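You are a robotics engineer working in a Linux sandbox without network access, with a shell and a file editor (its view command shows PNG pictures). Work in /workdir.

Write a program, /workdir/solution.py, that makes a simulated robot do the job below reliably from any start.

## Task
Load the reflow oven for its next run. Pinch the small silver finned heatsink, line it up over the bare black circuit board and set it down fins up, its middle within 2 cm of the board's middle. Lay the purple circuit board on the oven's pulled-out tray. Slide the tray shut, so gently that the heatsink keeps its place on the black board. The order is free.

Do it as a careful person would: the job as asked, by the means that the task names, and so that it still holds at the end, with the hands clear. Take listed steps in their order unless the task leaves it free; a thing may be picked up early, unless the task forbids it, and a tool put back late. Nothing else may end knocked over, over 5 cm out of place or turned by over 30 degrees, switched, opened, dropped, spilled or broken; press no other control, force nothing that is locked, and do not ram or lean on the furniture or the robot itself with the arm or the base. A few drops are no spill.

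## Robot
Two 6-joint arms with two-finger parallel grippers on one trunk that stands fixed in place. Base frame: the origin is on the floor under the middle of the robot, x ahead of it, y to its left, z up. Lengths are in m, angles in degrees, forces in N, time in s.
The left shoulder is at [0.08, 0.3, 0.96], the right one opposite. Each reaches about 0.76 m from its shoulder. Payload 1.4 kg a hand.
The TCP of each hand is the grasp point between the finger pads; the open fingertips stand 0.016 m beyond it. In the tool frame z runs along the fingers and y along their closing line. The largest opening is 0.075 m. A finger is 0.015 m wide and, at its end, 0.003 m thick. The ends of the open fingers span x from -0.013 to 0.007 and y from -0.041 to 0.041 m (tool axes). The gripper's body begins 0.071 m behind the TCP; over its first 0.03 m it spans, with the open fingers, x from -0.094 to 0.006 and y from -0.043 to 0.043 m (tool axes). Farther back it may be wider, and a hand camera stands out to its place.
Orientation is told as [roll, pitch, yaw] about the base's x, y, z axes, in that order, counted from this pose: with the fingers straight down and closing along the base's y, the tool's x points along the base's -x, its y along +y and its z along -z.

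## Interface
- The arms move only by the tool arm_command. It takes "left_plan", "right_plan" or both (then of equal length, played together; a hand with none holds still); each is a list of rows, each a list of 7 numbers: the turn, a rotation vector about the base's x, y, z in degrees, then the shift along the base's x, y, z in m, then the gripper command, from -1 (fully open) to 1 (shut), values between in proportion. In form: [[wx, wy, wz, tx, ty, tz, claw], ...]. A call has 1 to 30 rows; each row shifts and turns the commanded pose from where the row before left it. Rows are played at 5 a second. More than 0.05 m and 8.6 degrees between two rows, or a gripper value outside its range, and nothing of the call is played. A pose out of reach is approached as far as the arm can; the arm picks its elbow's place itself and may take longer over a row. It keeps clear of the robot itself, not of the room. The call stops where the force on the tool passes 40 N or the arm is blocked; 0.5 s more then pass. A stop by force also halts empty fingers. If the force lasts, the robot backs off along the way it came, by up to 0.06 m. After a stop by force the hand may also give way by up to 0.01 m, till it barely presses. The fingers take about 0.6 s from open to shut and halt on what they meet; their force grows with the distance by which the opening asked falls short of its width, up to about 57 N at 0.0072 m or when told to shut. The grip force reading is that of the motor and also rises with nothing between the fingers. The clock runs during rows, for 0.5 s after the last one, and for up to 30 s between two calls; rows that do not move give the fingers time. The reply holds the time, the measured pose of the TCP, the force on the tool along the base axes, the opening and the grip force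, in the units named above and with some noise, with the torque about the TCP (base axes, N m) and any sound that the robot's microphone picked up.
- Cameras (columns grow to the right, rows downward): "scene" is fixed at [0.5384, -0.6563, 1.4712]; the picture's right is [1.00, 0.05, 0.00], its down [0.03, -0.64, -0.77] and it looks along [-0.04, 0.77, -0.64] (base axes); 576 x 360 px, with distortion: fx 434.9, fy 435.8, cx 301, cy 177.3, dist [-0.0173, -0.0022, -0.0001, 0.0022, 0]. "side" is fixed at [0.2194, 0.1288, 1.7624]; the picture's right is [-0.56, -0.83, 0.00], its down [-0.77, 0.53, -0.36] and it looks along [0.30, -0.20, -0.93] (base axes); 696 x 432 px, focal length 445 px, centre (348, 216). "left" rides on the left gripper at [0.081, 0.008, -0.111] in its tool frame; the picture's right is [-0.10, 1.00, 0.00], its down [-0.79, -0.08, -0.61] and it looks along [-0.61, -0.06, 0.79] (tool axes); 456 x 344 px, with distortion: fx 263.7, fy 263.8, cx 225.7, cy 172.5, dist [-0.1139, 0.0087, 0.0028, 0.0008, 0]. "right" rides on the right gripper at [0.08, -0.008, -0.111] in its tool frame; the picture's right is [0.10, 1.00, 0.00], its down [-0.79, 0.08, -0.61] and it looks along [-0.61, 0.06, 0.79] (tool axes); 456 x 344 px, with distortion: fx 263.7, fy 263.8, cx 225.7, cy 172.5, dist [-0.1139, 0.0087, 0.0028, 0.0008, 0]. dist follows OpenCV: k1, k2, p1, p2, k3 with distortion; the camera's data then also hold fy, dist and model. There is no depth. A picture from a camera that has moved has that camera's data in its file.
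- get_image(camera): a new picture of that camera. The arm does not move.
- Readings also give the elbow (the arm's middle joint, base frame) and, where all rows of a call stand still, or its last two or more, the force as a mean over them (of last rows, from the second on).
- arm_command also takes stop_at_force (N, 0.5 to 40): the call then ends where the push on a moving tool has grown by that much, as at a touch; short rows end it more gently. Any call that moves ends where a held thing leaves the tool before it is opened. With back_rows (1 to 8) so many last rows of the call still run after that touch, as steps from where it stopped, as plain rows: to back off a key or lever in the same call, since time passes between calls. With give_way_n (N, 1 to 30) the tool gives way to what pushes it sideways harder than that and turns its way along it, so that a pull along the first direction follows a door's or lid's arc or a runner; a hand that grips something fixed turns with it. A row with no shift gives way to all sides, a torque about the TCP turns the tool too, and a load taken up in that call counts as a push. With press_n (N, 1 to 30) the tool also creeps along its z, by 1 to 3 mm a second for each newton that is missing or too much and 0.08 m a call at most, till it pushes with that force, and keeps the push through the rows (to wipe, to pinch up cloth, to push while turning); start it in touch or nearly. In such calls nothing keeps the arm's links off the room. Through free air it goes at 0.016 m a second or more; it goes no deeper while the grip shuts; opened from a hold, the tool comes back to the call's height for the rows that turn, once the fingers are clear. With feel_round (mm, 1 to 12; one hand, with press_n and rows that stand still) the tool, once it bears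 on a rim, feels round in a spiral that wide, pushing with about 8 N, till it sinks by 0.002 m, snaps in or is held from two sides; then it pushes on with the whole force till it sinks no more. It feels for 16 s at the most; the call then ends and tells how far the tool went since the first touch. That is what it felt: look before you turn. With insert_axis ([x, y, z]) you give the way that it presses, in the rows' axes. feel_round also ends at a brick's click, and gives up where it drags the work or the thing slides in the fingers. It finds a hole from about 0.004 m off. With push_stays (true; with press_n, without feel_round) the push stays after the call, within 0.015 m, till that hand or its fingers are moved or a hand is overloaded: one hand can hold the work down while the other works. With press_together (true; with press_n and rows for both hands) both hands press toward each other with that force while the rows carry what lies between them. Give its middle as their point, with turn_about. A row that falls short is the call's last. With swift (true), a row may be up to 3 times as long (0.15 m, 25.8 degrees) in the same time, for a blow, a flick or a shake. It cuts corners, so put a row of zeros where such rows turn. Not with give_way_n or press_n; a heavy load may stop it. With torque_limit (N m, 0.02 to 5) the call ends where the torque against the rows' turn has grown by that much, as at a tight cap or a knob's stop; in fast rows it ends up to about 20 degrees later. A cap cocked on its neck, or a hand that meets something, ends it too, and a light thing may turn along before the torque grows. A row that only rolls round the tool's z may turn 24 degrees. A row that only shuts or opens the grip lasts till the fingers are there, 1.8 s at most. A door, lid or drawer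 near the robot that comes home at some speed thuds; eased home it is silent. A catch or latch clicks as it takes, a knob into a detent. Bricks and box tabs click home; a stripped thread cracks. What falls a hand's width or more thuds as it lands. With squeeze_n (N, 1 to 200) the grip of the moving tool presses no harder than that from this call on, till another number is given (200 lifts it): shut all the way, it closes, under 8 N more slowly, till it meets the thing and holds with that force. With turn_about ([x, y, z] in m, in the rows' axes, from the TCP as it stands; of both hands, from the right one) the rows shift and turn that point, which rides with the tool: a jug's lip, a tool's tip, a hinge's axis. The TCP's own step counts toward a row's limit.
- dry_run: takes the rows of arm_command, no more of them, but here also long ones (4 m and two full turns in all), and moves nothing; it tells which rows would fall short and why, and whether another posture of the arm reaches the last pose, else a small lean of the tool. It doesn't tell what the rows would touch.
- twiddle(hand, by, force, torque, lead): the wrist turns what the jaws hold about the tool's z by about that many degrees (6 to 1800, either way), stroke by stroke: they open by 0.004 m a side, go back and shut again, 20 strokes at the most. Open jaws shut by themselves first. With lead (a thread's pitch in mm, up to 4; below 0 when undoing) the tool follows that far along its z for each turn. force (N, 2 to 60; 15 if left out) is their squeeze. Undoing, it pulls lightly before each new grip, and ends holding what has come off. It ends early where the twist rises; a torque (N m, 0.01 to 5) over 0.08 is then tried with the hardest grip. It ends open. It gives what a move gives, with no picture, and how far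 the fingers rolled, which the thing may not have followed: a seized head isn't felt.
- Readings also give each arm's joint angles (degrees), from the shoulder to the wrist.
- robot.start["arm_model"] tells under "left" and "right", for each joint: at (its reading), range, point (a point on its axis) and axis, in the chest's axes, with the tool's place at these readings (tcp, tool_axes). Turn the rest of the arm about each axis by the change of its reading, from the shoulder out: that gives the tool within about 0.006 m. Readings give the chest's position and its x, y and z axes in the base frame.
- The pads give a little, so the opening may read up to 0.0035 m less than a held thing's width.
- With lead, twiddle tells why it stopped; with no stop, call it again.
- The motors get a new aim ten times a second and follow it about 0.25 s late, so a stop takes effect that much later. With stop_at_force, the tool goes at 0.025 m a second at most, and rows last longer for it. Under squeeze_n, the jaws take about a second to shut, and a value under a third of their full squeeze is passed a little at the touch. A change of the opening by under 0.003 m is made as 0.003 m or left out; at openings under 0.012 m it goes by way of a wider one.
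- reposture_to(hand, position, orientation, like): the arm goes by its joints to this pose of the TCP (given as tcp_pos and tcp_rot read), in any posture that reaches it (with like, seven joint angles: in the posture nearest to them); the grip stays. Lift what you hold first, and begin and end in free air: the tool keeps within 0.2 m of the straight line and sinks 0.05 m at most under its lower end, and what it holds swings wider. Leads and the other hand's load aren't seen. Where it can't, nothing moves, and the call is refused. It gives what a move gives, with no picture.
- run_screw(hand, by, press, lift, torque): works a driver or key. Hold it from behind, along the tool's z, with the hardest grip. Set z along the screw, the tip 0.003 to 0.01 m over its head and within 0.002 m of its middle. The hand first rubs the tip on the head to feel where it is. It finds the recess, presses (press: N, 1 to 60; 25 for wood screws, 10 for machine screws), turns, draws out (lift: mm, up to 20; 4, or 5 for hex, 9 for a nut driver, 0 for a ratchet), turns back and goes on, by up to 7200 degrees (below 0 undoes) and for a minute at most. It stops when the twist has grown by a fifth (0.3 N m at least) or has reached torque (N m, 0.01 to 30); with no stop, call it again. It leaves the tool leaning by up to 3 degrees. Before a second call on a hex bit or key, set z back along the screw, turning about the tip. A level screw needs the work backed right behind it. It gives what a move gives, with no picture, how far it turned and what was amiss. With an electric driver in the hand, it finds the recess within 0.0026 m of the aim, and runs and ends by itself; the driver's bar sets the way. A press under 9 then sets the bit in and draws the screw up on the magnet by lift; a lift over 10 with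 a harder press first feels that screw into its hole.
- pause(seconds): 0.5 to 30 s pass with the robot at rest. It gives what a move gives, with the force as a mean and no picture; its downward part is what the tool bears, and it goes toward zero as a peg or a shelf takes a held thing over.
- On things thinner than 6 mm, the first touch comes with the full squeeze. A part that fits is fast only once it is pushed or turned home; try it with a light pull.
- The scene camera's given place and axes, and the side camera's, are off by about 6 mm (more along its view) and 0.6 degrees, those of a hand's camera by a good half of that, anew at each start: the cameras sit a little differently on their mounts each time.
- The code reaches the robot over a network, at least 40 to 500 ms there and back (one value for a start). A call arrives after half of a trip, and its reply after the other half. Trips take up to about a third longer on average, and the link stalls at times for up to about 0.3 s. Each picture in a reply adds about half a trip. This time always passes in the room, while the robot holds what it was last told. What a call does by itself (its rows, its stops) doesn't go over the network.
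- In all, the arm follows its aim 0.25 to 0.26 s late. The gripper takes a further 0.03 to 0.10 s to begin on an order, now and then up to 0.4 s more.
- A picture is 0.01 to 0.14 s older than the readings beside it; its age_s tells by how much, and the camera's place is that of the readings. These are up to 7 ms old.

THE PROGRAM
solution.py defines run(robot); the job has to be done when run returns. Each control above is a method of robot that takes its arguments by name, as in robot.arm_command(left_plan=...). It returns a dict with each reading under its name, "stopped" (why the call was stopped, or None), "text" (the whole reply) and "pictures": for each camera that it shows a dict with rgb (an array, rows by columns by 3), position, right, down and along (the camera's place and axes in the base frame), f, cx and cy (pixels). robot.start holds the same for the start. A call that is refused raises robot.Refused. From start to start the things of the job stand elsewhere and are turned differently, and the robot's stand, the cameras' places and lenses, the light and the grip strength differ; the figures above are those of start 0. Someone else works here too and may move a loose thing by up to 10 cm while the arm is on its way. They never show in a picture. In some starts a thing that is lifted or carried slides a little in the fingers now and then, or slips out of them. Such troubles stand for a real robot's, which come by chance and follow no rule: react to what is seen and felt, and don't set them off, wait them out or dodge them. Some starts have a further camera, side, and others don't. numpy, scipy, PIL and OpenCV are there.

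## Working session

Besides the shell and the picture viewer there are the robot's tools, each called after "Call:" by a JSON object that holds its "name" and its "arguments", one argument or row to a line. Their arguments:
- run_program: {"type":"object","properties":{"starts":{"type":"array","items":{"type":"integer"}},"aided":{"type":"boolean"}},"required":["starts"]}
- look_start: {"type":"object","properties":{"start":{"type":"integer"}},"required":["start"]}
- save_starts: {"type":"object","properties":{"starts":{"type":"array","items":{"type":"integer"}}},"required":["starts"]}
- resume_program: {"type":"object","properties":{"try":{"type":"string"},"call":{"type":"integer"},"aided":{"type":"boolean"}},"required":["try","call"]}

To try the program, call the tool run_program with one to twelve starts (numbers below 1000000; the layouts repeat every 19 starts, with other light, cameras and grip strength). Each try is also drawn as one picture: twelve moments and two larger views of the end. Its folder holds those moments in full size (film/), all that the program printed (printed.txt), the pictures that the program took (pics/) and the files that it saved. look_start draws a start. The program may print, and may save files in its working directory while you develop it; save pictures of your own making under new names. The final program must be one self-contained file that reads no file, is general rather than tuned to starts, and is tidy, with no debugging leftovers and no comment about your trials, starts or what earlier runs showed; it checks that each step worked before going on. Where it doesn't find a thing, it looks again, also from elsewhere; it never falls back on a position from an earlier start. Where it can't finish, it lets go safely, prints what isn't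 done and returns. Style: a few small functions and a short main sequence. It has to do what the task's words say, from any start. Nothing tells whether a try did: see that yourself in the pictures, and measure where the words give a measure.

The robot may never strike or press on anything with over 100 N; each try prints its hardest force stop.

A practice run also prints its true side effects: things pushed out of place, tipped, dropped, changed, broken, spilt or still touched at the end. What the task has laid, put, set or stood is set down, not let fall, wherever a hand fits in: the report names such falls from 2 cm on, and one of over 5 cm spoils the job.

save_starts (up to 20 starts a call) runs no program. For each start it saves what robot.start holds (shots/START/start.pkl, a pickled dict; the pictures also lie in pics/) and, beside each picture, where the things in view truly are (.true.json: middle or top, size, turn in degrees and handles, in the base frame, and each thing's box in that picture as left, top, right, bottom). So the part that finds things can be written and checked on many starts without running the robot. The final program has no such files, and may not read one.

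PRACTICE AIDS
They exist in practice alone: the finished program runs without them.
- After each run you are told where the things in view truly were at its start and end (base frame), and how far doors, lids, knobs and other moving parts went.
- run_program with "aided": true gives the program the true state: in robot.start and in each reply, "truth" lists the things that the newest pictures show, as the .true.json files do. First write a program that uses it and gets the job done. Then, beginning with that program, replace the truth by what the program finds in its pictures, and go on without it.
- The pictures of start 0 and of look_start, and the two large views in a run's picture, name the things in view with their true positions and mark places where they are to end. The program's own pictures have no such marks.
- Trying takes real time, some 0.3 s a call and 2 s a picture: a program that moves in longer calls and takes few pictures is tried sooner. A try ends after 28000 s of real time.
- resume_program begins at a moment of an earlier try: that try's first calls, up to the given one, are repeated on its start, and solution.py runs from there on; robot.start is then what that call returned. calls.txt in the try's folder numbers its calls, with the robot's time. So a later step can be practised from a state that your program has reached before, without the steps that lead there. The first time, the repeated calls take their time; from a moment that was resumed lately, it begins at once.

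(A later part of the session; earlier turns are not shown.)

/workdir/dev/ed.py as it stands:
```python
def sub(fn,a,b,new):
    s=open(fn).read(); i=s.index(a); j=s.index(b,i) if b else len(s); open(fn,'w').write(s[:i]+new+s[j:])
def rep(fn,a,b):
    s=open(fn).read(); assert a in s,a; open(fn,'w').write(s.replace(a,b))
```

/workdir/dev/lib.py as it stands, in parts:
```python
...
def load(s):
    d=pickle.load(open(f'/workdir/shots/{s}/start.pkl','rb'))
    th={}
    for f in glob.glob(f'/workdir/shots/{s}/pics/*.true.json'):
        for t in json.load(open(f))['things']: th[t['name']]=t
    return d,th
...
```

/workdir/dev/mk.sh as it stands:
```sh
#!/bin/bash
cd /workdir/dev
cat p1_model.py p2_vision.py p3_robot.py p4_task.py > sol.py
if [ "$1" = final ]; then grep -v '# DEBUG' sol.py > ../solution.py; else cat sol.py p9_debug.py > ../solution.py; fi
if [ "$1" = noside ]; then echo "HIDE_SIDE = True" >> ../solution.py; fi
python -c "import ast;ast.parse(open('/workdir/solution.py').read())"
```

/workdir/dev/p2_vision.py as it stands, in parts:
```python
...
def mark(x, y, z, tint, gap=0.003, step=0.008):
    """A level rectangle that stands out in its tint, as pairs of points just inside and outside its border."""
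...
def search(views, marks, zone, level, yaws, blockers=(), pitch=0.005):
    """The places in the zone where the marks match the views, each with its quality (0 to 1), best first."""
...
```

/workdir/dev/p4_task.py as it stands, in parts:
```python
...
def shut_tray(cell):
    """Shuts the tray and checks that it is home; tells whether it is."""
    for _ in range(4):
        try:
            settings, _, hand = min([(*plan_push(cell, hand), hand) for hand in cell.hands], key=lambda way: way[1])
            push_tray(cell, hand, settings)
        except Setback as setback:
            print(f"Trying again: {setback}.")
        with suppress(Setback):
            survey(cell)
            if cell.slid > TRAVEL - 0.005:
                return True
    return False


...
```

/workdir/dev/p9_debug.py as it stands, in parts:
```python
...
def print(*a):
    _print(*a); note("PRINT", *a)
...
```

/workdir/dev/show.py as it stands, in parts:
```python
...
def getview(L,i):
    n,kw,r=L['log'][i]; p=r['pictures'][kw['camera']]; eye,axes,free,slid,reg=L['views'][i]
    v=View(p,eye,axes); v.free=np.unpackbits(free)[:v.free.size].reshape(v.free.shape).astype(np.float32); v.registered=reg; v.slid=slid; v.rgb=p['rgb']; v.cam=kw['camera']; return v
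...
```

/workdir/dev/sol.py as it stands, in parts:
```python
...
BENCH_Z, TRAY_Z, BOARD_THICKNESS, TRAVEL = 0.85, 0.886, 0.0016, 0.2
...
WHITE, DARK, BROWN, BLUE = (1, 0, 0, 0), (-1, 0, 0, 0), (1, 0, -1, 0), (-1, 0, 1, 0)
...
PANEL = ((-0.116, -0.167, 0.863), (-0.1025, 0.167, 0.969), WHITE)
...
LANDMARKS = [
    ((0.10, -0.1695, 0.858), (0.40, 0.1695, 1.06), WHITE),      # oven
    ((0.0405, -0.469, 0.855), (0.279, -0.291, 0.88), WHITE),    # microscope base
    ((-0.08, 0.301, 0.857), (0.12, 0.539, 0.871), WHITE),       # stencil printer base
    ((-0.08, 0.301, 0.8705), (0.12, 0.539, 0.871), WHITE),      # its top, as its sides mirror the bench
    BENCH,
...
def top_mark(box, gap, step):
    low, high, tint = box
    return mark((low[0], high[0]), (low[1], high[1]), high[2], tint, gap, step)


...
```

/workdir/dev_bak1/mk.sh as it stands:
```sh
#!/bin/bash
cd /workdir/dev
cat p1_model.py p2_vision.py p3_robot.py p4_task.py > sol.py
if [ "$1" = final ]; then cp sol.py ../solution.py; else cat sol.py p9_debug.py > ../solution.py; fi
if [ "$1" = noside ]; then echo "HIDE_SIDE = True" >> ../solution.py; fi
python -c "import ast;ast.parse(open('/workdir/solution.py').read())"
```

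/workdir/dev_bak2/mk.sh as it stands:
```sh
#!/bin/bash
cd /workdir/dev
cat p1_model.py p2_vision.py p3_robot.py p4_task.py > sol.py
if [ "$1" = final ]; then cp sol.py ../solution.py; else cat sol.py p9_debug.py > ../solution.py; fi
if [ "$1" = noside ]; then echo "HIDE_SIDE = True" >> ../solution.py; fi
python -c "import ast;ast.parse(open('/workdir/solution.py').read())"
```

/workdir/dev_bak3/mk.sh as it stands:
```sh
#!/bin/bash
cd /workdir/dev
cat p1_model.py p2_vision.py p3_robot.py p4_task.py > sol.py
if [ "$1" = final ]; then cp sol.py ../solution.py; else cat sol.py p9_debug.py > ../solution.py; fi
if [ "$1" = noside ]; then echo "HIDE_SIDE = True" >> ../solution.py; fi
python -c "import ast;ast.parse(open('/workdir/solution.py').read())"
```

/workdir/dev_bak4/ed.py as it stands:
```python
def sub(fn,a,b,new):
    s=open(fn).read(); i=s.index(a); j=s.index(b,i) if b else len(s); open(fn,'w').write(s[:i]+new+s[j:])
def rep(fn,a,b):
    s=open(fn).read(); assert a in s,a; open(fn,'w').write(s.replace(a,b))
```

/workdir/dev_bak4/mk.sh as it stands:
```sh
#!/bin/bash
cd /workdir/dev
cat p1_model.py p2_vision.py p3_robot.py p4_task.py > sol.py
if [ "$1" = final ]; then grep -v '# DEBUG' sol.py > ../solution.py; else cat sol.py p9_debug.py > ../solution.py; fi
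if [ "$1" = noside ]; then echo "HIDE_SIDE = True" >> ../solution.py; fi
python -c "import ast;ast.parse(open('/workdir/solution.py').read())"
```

View /workdir/view/a.png

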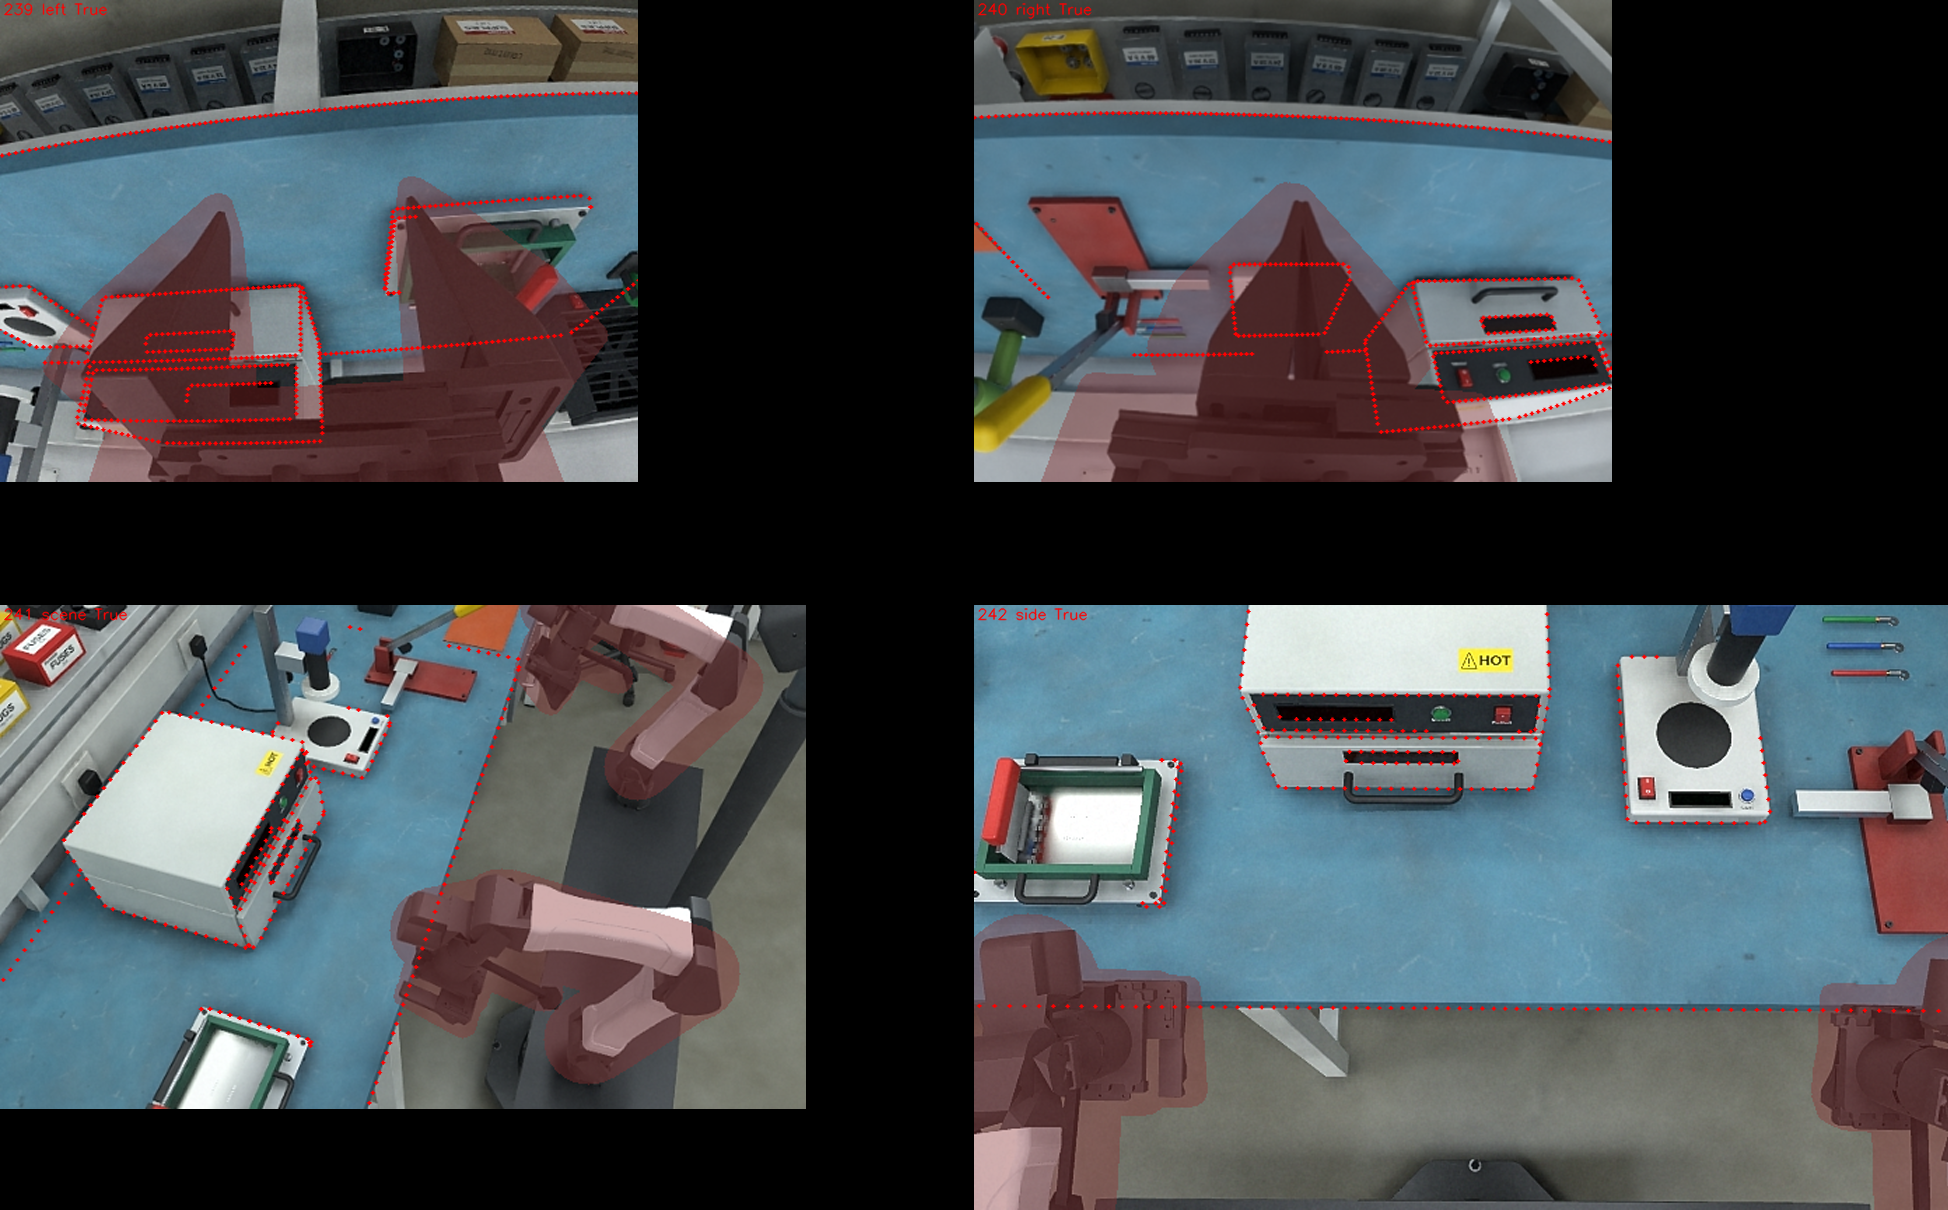

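```bash
cd /workdir/dev && cat > shutchk.py <<'E'
import glob,sys
from show import *
H=mark((-0.158, -0.146), (-0.06, 0.06), 0.9, DARK, 0.004); P=top_mark(PANEL,0.004,0.02)
H2=mark((-0.158, -0.146), (-0.06, 0.06), 0.9, DARK, 0.003,0.004)
for f in sorted(glob.glob('/workdir/runs/03[0-9]*/log.pkl')):
    L=pickle.load(open(f,'rb'))
    ss=[s for s in L['searches'] if s[0]=='?']
    if not ss: continue
    out=[]
    for s in (ss[0],ss[-1]):
        views=[getview(L,i) for i in s[1]]
        for vs in (views,[v for v in views if v.cam!='side']):
            for marks in ([H,P],[H],[H2]):
                pl,q=search(vs,marks,((0,TRAVEL),(0,0)),0,np.array([0,.5]),LANDMARKS)[0]
                out.append(f'{pl[0]*1000:4.0f} {q:.2f}')
            out.append('|')
    print(f.split('/')[-2][:3],f.split('/')[-2][9:],' '.join(out),flush=True)
E
python shutchk.py
```

```text
030 300   -0 0.86    1 0.76    1 0.73 |   -0 0.84    0 0.71    0 0.65 |  200 0.57  201 0.67  201 0.70 |  200 0.57  201 0.71  200 0.71 |
030 301   -1 0.91    1 0.84   -1 0.81 |   -2 0.91   -2 0.84   -2 0.79 |  201 0.64  201 0.78  200 0.80 |  199 0.69  200 0.85  200 0.83 |
030 302   -1 0.92   -1 0.86   -1 0.84 |   -1 0.89   -1 0.82   -0 0.76 |  201 0.63  202 0.80  201 0.80 |  200 0.59  202 0.79  201 0.78 |
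030 303    0 0.82    1 0.67    0 0.65 |   -1 0.80   -1 0.62   -1 0.57 |  201 0.55  202 0.75  201 0.75 |  202 0.56  202 0.78  201 0.74 |
030 304   -0 0.88    0 0.81   -0 0.81 |   -1 0.89   -1 0.83   -1 0.81 |  200 0.64  201 0.73  201 0.78 |  200 0.75  200 0.83  199 0.82 |
030 305    1 0.88    2 0.81    1 0.77 |   -2 0.89    1 0.84    2 0.78 |  200 0.58  202 0.72  201 0.75 |  200 0.63  201 0.78  200 0.77 |
030 306    1 0.83    2 0.71    0 0.70 |   -2 0.84   -1 0.73    1 0.68 |  200 0.63  201 0.74  201 0.78 |  200 0.70  201 0.81  200 0.78 |
030 307   -0 0.89    0 0.79   -0 0.76 |   -0 0.86   -1 0.76   -0 0.71 |  200 0.68  201 0.79  201 0.80 |  200 0.68  201 0.79  200 0.79 |
030 308   -0 0.91   -0 0.83   -0 0.84 |   -1 0.93   -1 0.88   -1 0.86 |  200 0.63  202 0.85  200 0.84 |  198 0.58  201 0.88  199 0.86 |
030 309    1 0.84    2 0.71    0 0.70 |   -2 0.85   -3 0.71    2 0.67 |  200 0.70  201 0.81  200 0.85 |  199 0.78  200 0.88  199 0.87 |
030 310   -2 0.86   -2 0.73   -1 0.72 |   -2 0.80   -2 0.64   -2 0.58 |  202 0.60  202 0.75  201 0.76 |  200 0.62  201 0.81  201 0.78 |
030 311   -3 0.74   61 0.57   61 0.54 |   -4 0.58   61 0.40   63 0.37 |  198 0.81  201 0.88  199 0.89 |  196 0.62  200 0.89  199 0.87 |
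031 303    0 0.82    1 0.68    0 0.67 |   -1 0.82    0 0.65   -1 0.60 |  201 0.55  202 0.75  201 0.75 |  201 0.56  202 0.78  201 0.73 |
031 312    3 0.72   63 0.57   64 0.54 |    3 0.64   63 0.47   64 0.45 |  201 0.61  201 0.77  201 0.85 |  197 0.64  202 0.88  201 0.82 |
031 313   -1 0.87   -1 0.75   -0 0.72 |   -0 0.81   -1 0.63    0 0.60 |  200 0.67  201 0.79  200 0.81 |  200 0.57  201 0.74  200 0.73 |
031 314    1 0.82    2 0.68    1 0.66 |   -0 0.79    1 0.64    1 0.61 |  200 0.55  202 0.74  201 0.75 |  200 0.54  201 0.74  200 0.73 |
031 315    0 0.90    1 0.83   -0 0.81 |   -0 0.91   -0 0.85   -0 0.82 |  200 0.67  202 0.83  201 0.82 |  199 0.74  201 0.89  200 0.86 |
031 316   -3 0.93   -3 0.90   -2 0.87 |   -2 0.87   -2 0.84   -3 0.77 |  198 0.67  198 0.71  199 0.72 |  195 0.51  197 0.50  199 0.44 |
031 317   -1 0.77    2 0.66   -1 0.63 |    1 0.70    3 0.54    1 0.51 |  200 0.59  202 0.75  200 0.77 |  200 0.55  201 0.73  200 0.72 |
031 318    0 0.90    1 0.88    0 0.86 |    0 0.88    2 0.87    1 0.84 |  201 0.63  202 0.79  200 0.80 |  200 0.56  201 0.85  201 0.81 |
031 319    1 0.84    2 0.76    1 0.72 |    1 0.82    3 0.74    3 0.71 |  200 0.60  201 0.70  201 0.75 |  200 0.64  202 0.75  200 0.75 |
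031 320   -2 0.92   -2 0.84   -2 0.84 |   -3 0.91   -3 0.85   -2 0.80 |  202 0.64  202 0.77  200 0.80 |  198 0.71  199 0.86  199 0.85 |
031 321   -1 0.91    1 0.83   -1 0.81 |   -2 0.90   -2 0.83    2 0.76 |  202 0.57  202 0.77  201 0.76 |  200 0.55  202 0.78  200 0.77 |
031 322   -3 0.74   -3 0.53   -1 0.42 |   -4 0.85   -5 0.77   -5 0.72 |  199 0.61  201 0.73  201 0.81 |  198 0.57  201 0.88  200 0.86 |
036 404   -3 0.83   -3 0.72   -3 0.63 |   -4 0.79   -6 0.81   -6 0.77 |  202 0.74  202 0.84  200 0.88 |  196 0.59  201 0.87  200 0.82 |
037 404   -3 0.88   -3 0.79   -3 0.70 |   -4 0.87   63 0.29   63 0.27 |  202 0.76  202 0.85  200 0.87 |  202 0.52  201 0.86  201 0.79 |
037 410   -1 0.91   -1 0.84   -1 0.81 |   -1 0.88   -1 0.79   -1 0.75 |  201 0.71  201 0.80  200 0.78 |  201 0.52  202 0.77  202 0.72 |
037 411    0 0.84   49 0.72   -0 0.76 |   -2 0.87   -3 0.77   -2 0.67 |  195 0.62  195 0.61  194 0.59 |  196 0.59  200 0.75  200 0.72 |
037 412    0 0.81   -0 0.71   -0 0.70 |    0 0.72    5 0.67    0 0.55 |  201 0.70  202 0.79  200 0.81 |  200 0.58  202 0.78  201 0.75 |
037 413   -0 0.68   58 0.40   -0 0.37 |   -1 0.58    6 0.33   11 0.30 |  201 0.58  202 0.79  201 0.79 |  196 0.57  200 0.86  200 0.80 |
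037 414    1 0.83    2 0.73    1 0.71 |    1 0.81    2 0.71    1 0.67 |  200 0.49  202 0.63  201 0.67 |  199 0.49  201 0.64  201 0.65 |
037 415   -1 0.92   -0 0.87   -0 0.85 |   -0 0.89   -0 0.85    0 0.81 |  199 0.75  202 0.84  200 0.84 |  200 0.57  201 0.77  201 0.76 |
037 416   -3 0.73   61 0.60   61 0.56 |   -3 0.52   -7 0.48   64 0.36 |  198 0.78  202 0.85  199 0.87 |  196 0.54  200 0.79  200 0.75 |
037 418    1 0.73    2 0.50   -0 0.46 |    0 0.57   12 0.33   12 0.33 |  202 0.56  202 0.77  200 0.74 |  200 0.45  202 0.77  202 0.69 |
037 423   -2 0.90   -2 0.83   -2 0.79 |   -3 0.87   -4 0.82   -4 0.77 |  200 0.77  202 0.87  200 0.88 |  199 0.75  201 0.89  200 0.87 |
```

```bash
cd /workdir/dev && python - <<'E'
from ed import *
rep('p4_task.py','''    """Shuts the tray and checks that it is home; tells whether it is."""
    for _ in range(4):''','''    """Shuts the tray and looks whether it is home, less strictly each time that it has gone no farther."""
    for slack in (0.005, 0.008, 0.01, 0.01):''')
rep('p4_task.py','if cell.slid > TRAVEL - 0.005:','if cell.slid > TRAVEL - slack:')
E
awk -F'[][]' '$2>=84 && $2<=112' ../runs/037_start411/notes.txt | cut -c1-200; echo; grep -E "plan|PRINT|lower|creep|!!" ../runs/037_start418/notes.txt | cut -c1-160
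```

```text
[84] travel right [-156 -326  937][-19  32   0] off [-4  0 -4][ 0 -1  0] least 47
[85]   reg True 13 / 0 chi5 [-3 -4  1] [-1.6  1.5 -0.5] sd [1.6 3.2 1.3]
[85]   measure heats True q0.99 dep36 d20 moved [-2 -3 -1] [0.2 0.9] [-129 -334  850][156] true [-132 -336  861][-23]
[86] opening right 64 -> 64
[88] travel right [-144 -328  913][-23  48   0] off [ 0  1 -1][0 0 0] least 28
[89]   reg True 18 / 0 chi4 [-7 -4 -1] [-0.4 -0.1  0.5] sd [1.7 1.7 1.3]
[89]   measure heats False q0.61 [-129 -334  850][156] true [-132 -336  861][-23]
[90] opening right 75 -> 75
[90] plan right heatsink base head 180 [-2.192  0.009 49.749  0.332 -0.001 -0.    31.824  2.758 -0.708  0.649] cost 1.48 gaps 15 15
[93] travel right [-151 -309  942][-32  30   0] off [0 0 0][0 0 0] least 45
[94]   reg True 18 / 0 chi3 [4 3 2] [ 0.3  0.3 -0.2] sd [0.9 1.7 1. ]
[94]   measure heats True q1.00 dep39 d20 moved [ 1  1 -1] [0.7 0.5] [-129 -335  850][157] true [-132 -336  861][-23]
[95] opening right 64 -> 64
[97] travel right [-157 -322  913][-25  50   0] off [0 0 0][0 0 0] least 29
[98]   reg True 19 / 0 chi2 [-4 -4  0] [-0.2  0.2  0.3] sd [1.6 1.5 1.1]
[98]   measure heats False q0.42 [-129 -335  850][157] true [-132 -336  861][-23]
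[107] creep right (0, 0, -1) off [10  1 12][-1  3  2] wound 18
[108] lower right [-145 -328  873][-25  50   0] off [-5 -2  9][ 1 -2 -2]
[108] PRINT Looking again: the fingers did not get down beside the heatsink.
[109] opening right 75 -> 75

[11] plan left purple board free head 90 [  3.563   0.003  46.363   0.298  -0.007   0.07  -43.093   3.915  -1.043   0.66 ] cost 2.16 gaps 12 11
[26] creep left (0, 0, -1) off [0 0 1][0 0 0] wound 0
[31] creep left (0, 0, -1) off [ 3 -2  1][0 1 1] wound 7
[32] lower left [-126  214  869][-78  46   0] off [ 1 -2  0][0 1 0]
[37] creep left (0, 0, 1) off [-3  2  3][ 0 -1 -1] wound 0
[79] creep left (0, 0, -1) off [ 3 -3  0][0 1 0] wound 0
[81] creep left (0, 0, -1) off [ 4 -3 20][0 2 0] wound 8
[82] lower left [  6 108 904][-45  53   1] off [ 4 -3  5][0 2 0]
[86] creep left (0, 0, 1) off [-4  2  0][ 0 -2  0] wound 0
[100] plan right heatsink free head 270 [-7.315  0.01  25.726  0.154 -0.012 -0.109  0.177  5.986  1.608  0.502] cost 5.55 gaps 4 13
[116] creep right (0, 0, -1) off [ 0  0 -2][0 0 0] wound 0
[118] creep right (0, 0, -1) off [1 0 0][0 0 0] wound 0
[118] lower right [ -37 -202  874][13 26  0] off [ 1  0 -1][0 0 0]
[123] creep right (0, 0, 1) off [-1  0  4][0 0 0] wound 0
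[145] creep right (0, 0, -1) off [ 1  1 -1][0 0 0] wound 0
[149] creep right (0, 0, -1) off [ 5  1 10][0 1 0] wound 8
[150] lower right [ -30 -107  910][ 2 34  1] off [ 5  1 -5][0 1 0]
[153] creep right (0, 0, 1) off [0 0 2][0 0 0] wound 0
[172] plan right heatsink base head 270 [-4.13   0.008 42.946  0.    -0.008 -0.001 49.885 10.    -6.     0.607] cost 5.59 gaps 11 6
[182] plan right heatsink base head 270 [-2.069  0.006 44.07   0.111 -0.009 -0.002 48.565 10.    -5.516  0.695] cost 5.98 gaps 9 6
[200] creep right (0, 0, -1) off [ 0  0 -1][0 0 0] wound 0
[202] creep right (0, 0, -1) off [ 0  0 -1][0 0 0] wound 0
[202] lower right [ -25 -107  911][ 3 44  0] off [ 0  0 -2][0 0 0]
[207] creep right (0, 0, 1) off [-1 -1  1][ 0 -1  0] wound 0
[239] creep right (0, 0, -1) off [ 0 -2  0][0 0 0] wound 0
[243] creep right (0, 0, -1) off [ 2  1 12][0 1 0] wound 8
[244] lower right [ 26 -58 910][49 54 -6] off [ 2  1 -2][0 1 0]
[247] creep right (0, 0, 1) off [1 0 3][0 0 0] wound 0
[295] creep left (1, 0, 0) off [ 0 -2  3][ 1 -1  1] wound 0
[302] !! heard thud
[304] creep left (1, 0, 0) off [-56  -2   3][ 1 -2  2] wound 5
[308] creep left (-1, 0, 0) off [ 0  1 -1][0 0 0] wound 0
[315] PRINT Done: the tray is loaded and shut.
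[315] PRINT calls 315 cpu 67
```

```bash
cd /workdir/dev && python show.py 037_start411:85,89,94,98; python - <<'E'
import pickle,numpy as np
L=pickle.load(open('/workdir/runs/037_start411/log.pkl','rb'))
for i in range(96,112):
    n,kw,r=L['log'][i]
    if n=='arm_command': print(i+1,np.round(np.sum(kw['right_plan'],0)[:6],3),r['right_tcp_pos'],r['right_tcp_rot'],r['right_contact_force'],r['right_wrist_torque'],r['right_joint angles'])
E
```

```text
97 [-2.351e+00 -4.857e+00  9.330e-01 -3.000e-03 -9.000e-03 -1.100e-02] [0.4334, -0.2167, 0.9198] [1.8, -53.0, -26.5] [2.5, 1.7, 0.6] [0.08, 0.04, 0.03] [24.5, 2.0, 0.0, 128.4, 8.5, 127.0, 35.9]
99 [ 0.066 -0.138 -0.41   0.004  0.004 -0.001] [0.433, -0.2143, 0.9195] [1.7, -53.1, -26.2] [-2.6, -2.8, 0.7] [0.0, 0.02, -0.01] [25.0, 2.2, 0.0, 128.3, 8.3, 127.2, 36.0]
100 [ 0.165 -0.075 -0.63   0.005  0.002 -0.001] [0.4403, -0.2118, 0.9199] [2.2, -53.4, -27.5] [-2.3, -3.1, -0.5] [0.01, -0.03, 0.03] [25.1, 3.8, 0.0, 126.6, 8.6, 127.8, 36.9]
101 [ 0.     0.     0.     0.007 -0.003 -0.024] [0.45, -0.212, 0.9015] [2.8, -53.9, -28.3] [2.2, 2.9, 1.1] [-0.03, 0.09, -0.07] [24.5, 7.6, 0.0, 127.6, 2.9, 127.8, 36.4]
102 [-0.022  0.468  0.294  0.    -0.003 -0.004] [0.4503, -0.2149, 0.898] [2.2, -53.7, -27.6] [-0.1, 0.5, 2.8] [-0.05, 0.04, -0.06] [23.9, 7.9, 0.0, 128.1, 2.0, 127.4, 35.7]
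103 [ 0.087  0.297  0.185 -0.    -0.001 -0.004] [0.4538, -0.2166, 0.8971] [3.0, -54.4, -28.3] [-0.2, 0.8, 2.3] [-0.08, 0.06, -0.08] [23.5, 8.2, 0.0, 128.6, 0.1, 127.2, 35.0]
104 [ 0.018  0.286  0.086 -0.001 -0.    -0.004] [0.4552, -0.2167, 0.8971] [3.7, -54.7, -28.8] [-0.7, 0.4, 4.3] [-0.06, 0.08, -0.01] [23.4, 8.3, 0.0, 128.8, -0.8, 127.2, 34.9]
105 [-0.026  0.378  0.073 -0.001 -0.    -0.004] [0.4578, -0.2155, 0.8973] [4.8, -55.2, -29.7] [-1.4, 0.6, 4.1] [0.01, 0.03, 0.0] [23.4, 8.6, 0.0, 128.9, -2.0, 127.1, 34.9]
106 [-0.087  0.527  0.077 -0.002 -0.    -0.004] [0.4587, -0.2153, 0.8971] [5.1, -55.4, -29.9] [0.2, 0.6, 5.4] [-0.09, 0.02, 0.02] [23.4, 8.7, 0.0, 129.1, -2.6, 127.2, 34.8]
107 [-0.097  0.578  0.068 -0.002 -0.    -0.004] [0.4601, -0.2159, 0.8964] [5.0, -55.8, -30.1] [-4.1, -1.2, 6.2] [-0.13, 0.07, 0.04] [23.4, 9.0, 0.0, 129.1, -3.2, 127.5, 34.7]
108 [0.    0.    0.    0.    0.    0.018] [0.4449, -0.219, 0.8879] [-1.1, -51.5, -24.2] [1.5, 0.5, -1.1] [-0.05, -0.03, 0.02] [23.3, 8.8, 0.0, 128.2, 3.5, 126.1, 34.7]
109 [0. 0. 0. 0. 0. 0.] [0.445, -0.219, 0.8881] [-1.0, -51.5, -24.2] [2.4, 1.3, -1.2] [-0.04, -0.03, -0.03] [23.3, 8.7, 0.0, 128.2, 3.5, 126.1, 34.7]
110 [0.    0.    0.    0.    0.    0.008] [0.4419, -0.22, 0.892] [-1.6, -51.1, -23.8] [-0.3, -0.1, -2.6] [-0.02, -0.03, -0.06] [23.4, 7.8, 0.0, 127.9, 5.2, 126.1, 34.7]
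111 [ 0.036 -0.104  0.014  0.001  0.     0.008] [0.4427, -0.2195, 0.8995] [-1.4, -51.2, -23.9] [0.4, 0.0, -3.0] [0.0, -0.06, 0.0] [23.3, 7.0, 0.0, 126.8, 7.0, 126.1, 34.8]
112 [ 0.053 -0.188  0.006  0.001  0.     0.008] [0.4433, -0.2192, 0.9088] [-1.2, -51.3, -24.1] [0.6, 0.9, -2.2] [0.0, -0.04, -0.01] [23.3, 6.0, 0.0, 125.7, 9.0, 126.1, 34.8]
```

View /workdir/view/a.png

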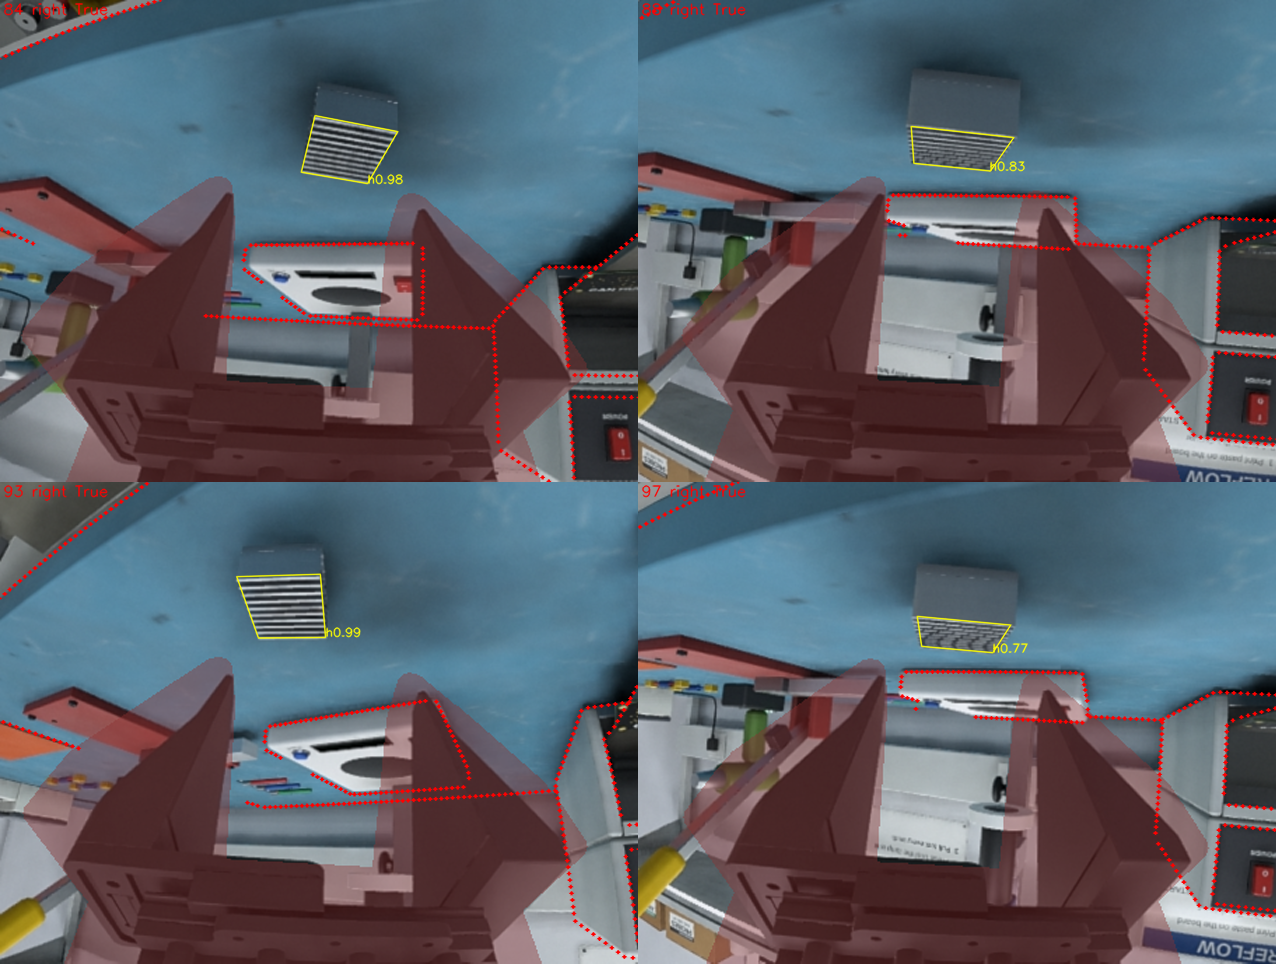

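```bash
cd /workdir/dev && ./mk.sh final && cp ../solution.py sol_final2.py && md5sum ../solution.py && wc -l ../solution.py && awk 'length>120' ../solution.py | wc -l; python -m pyflakes ../solution.py 2>&1 | head; grep -niE "debug|truth|open\(|pickle|start [0-9]" ../solution.py; rm -rf ../dev_bak5; mkdir ../dev_bak5; cp p*.py mk.sh ../dev_bak5/
```

```text
a57db7417ad0152637fefa4c72d81100  ../solution.py
1427 ../solution.py
0
python3.13: No module named pyflakes
```

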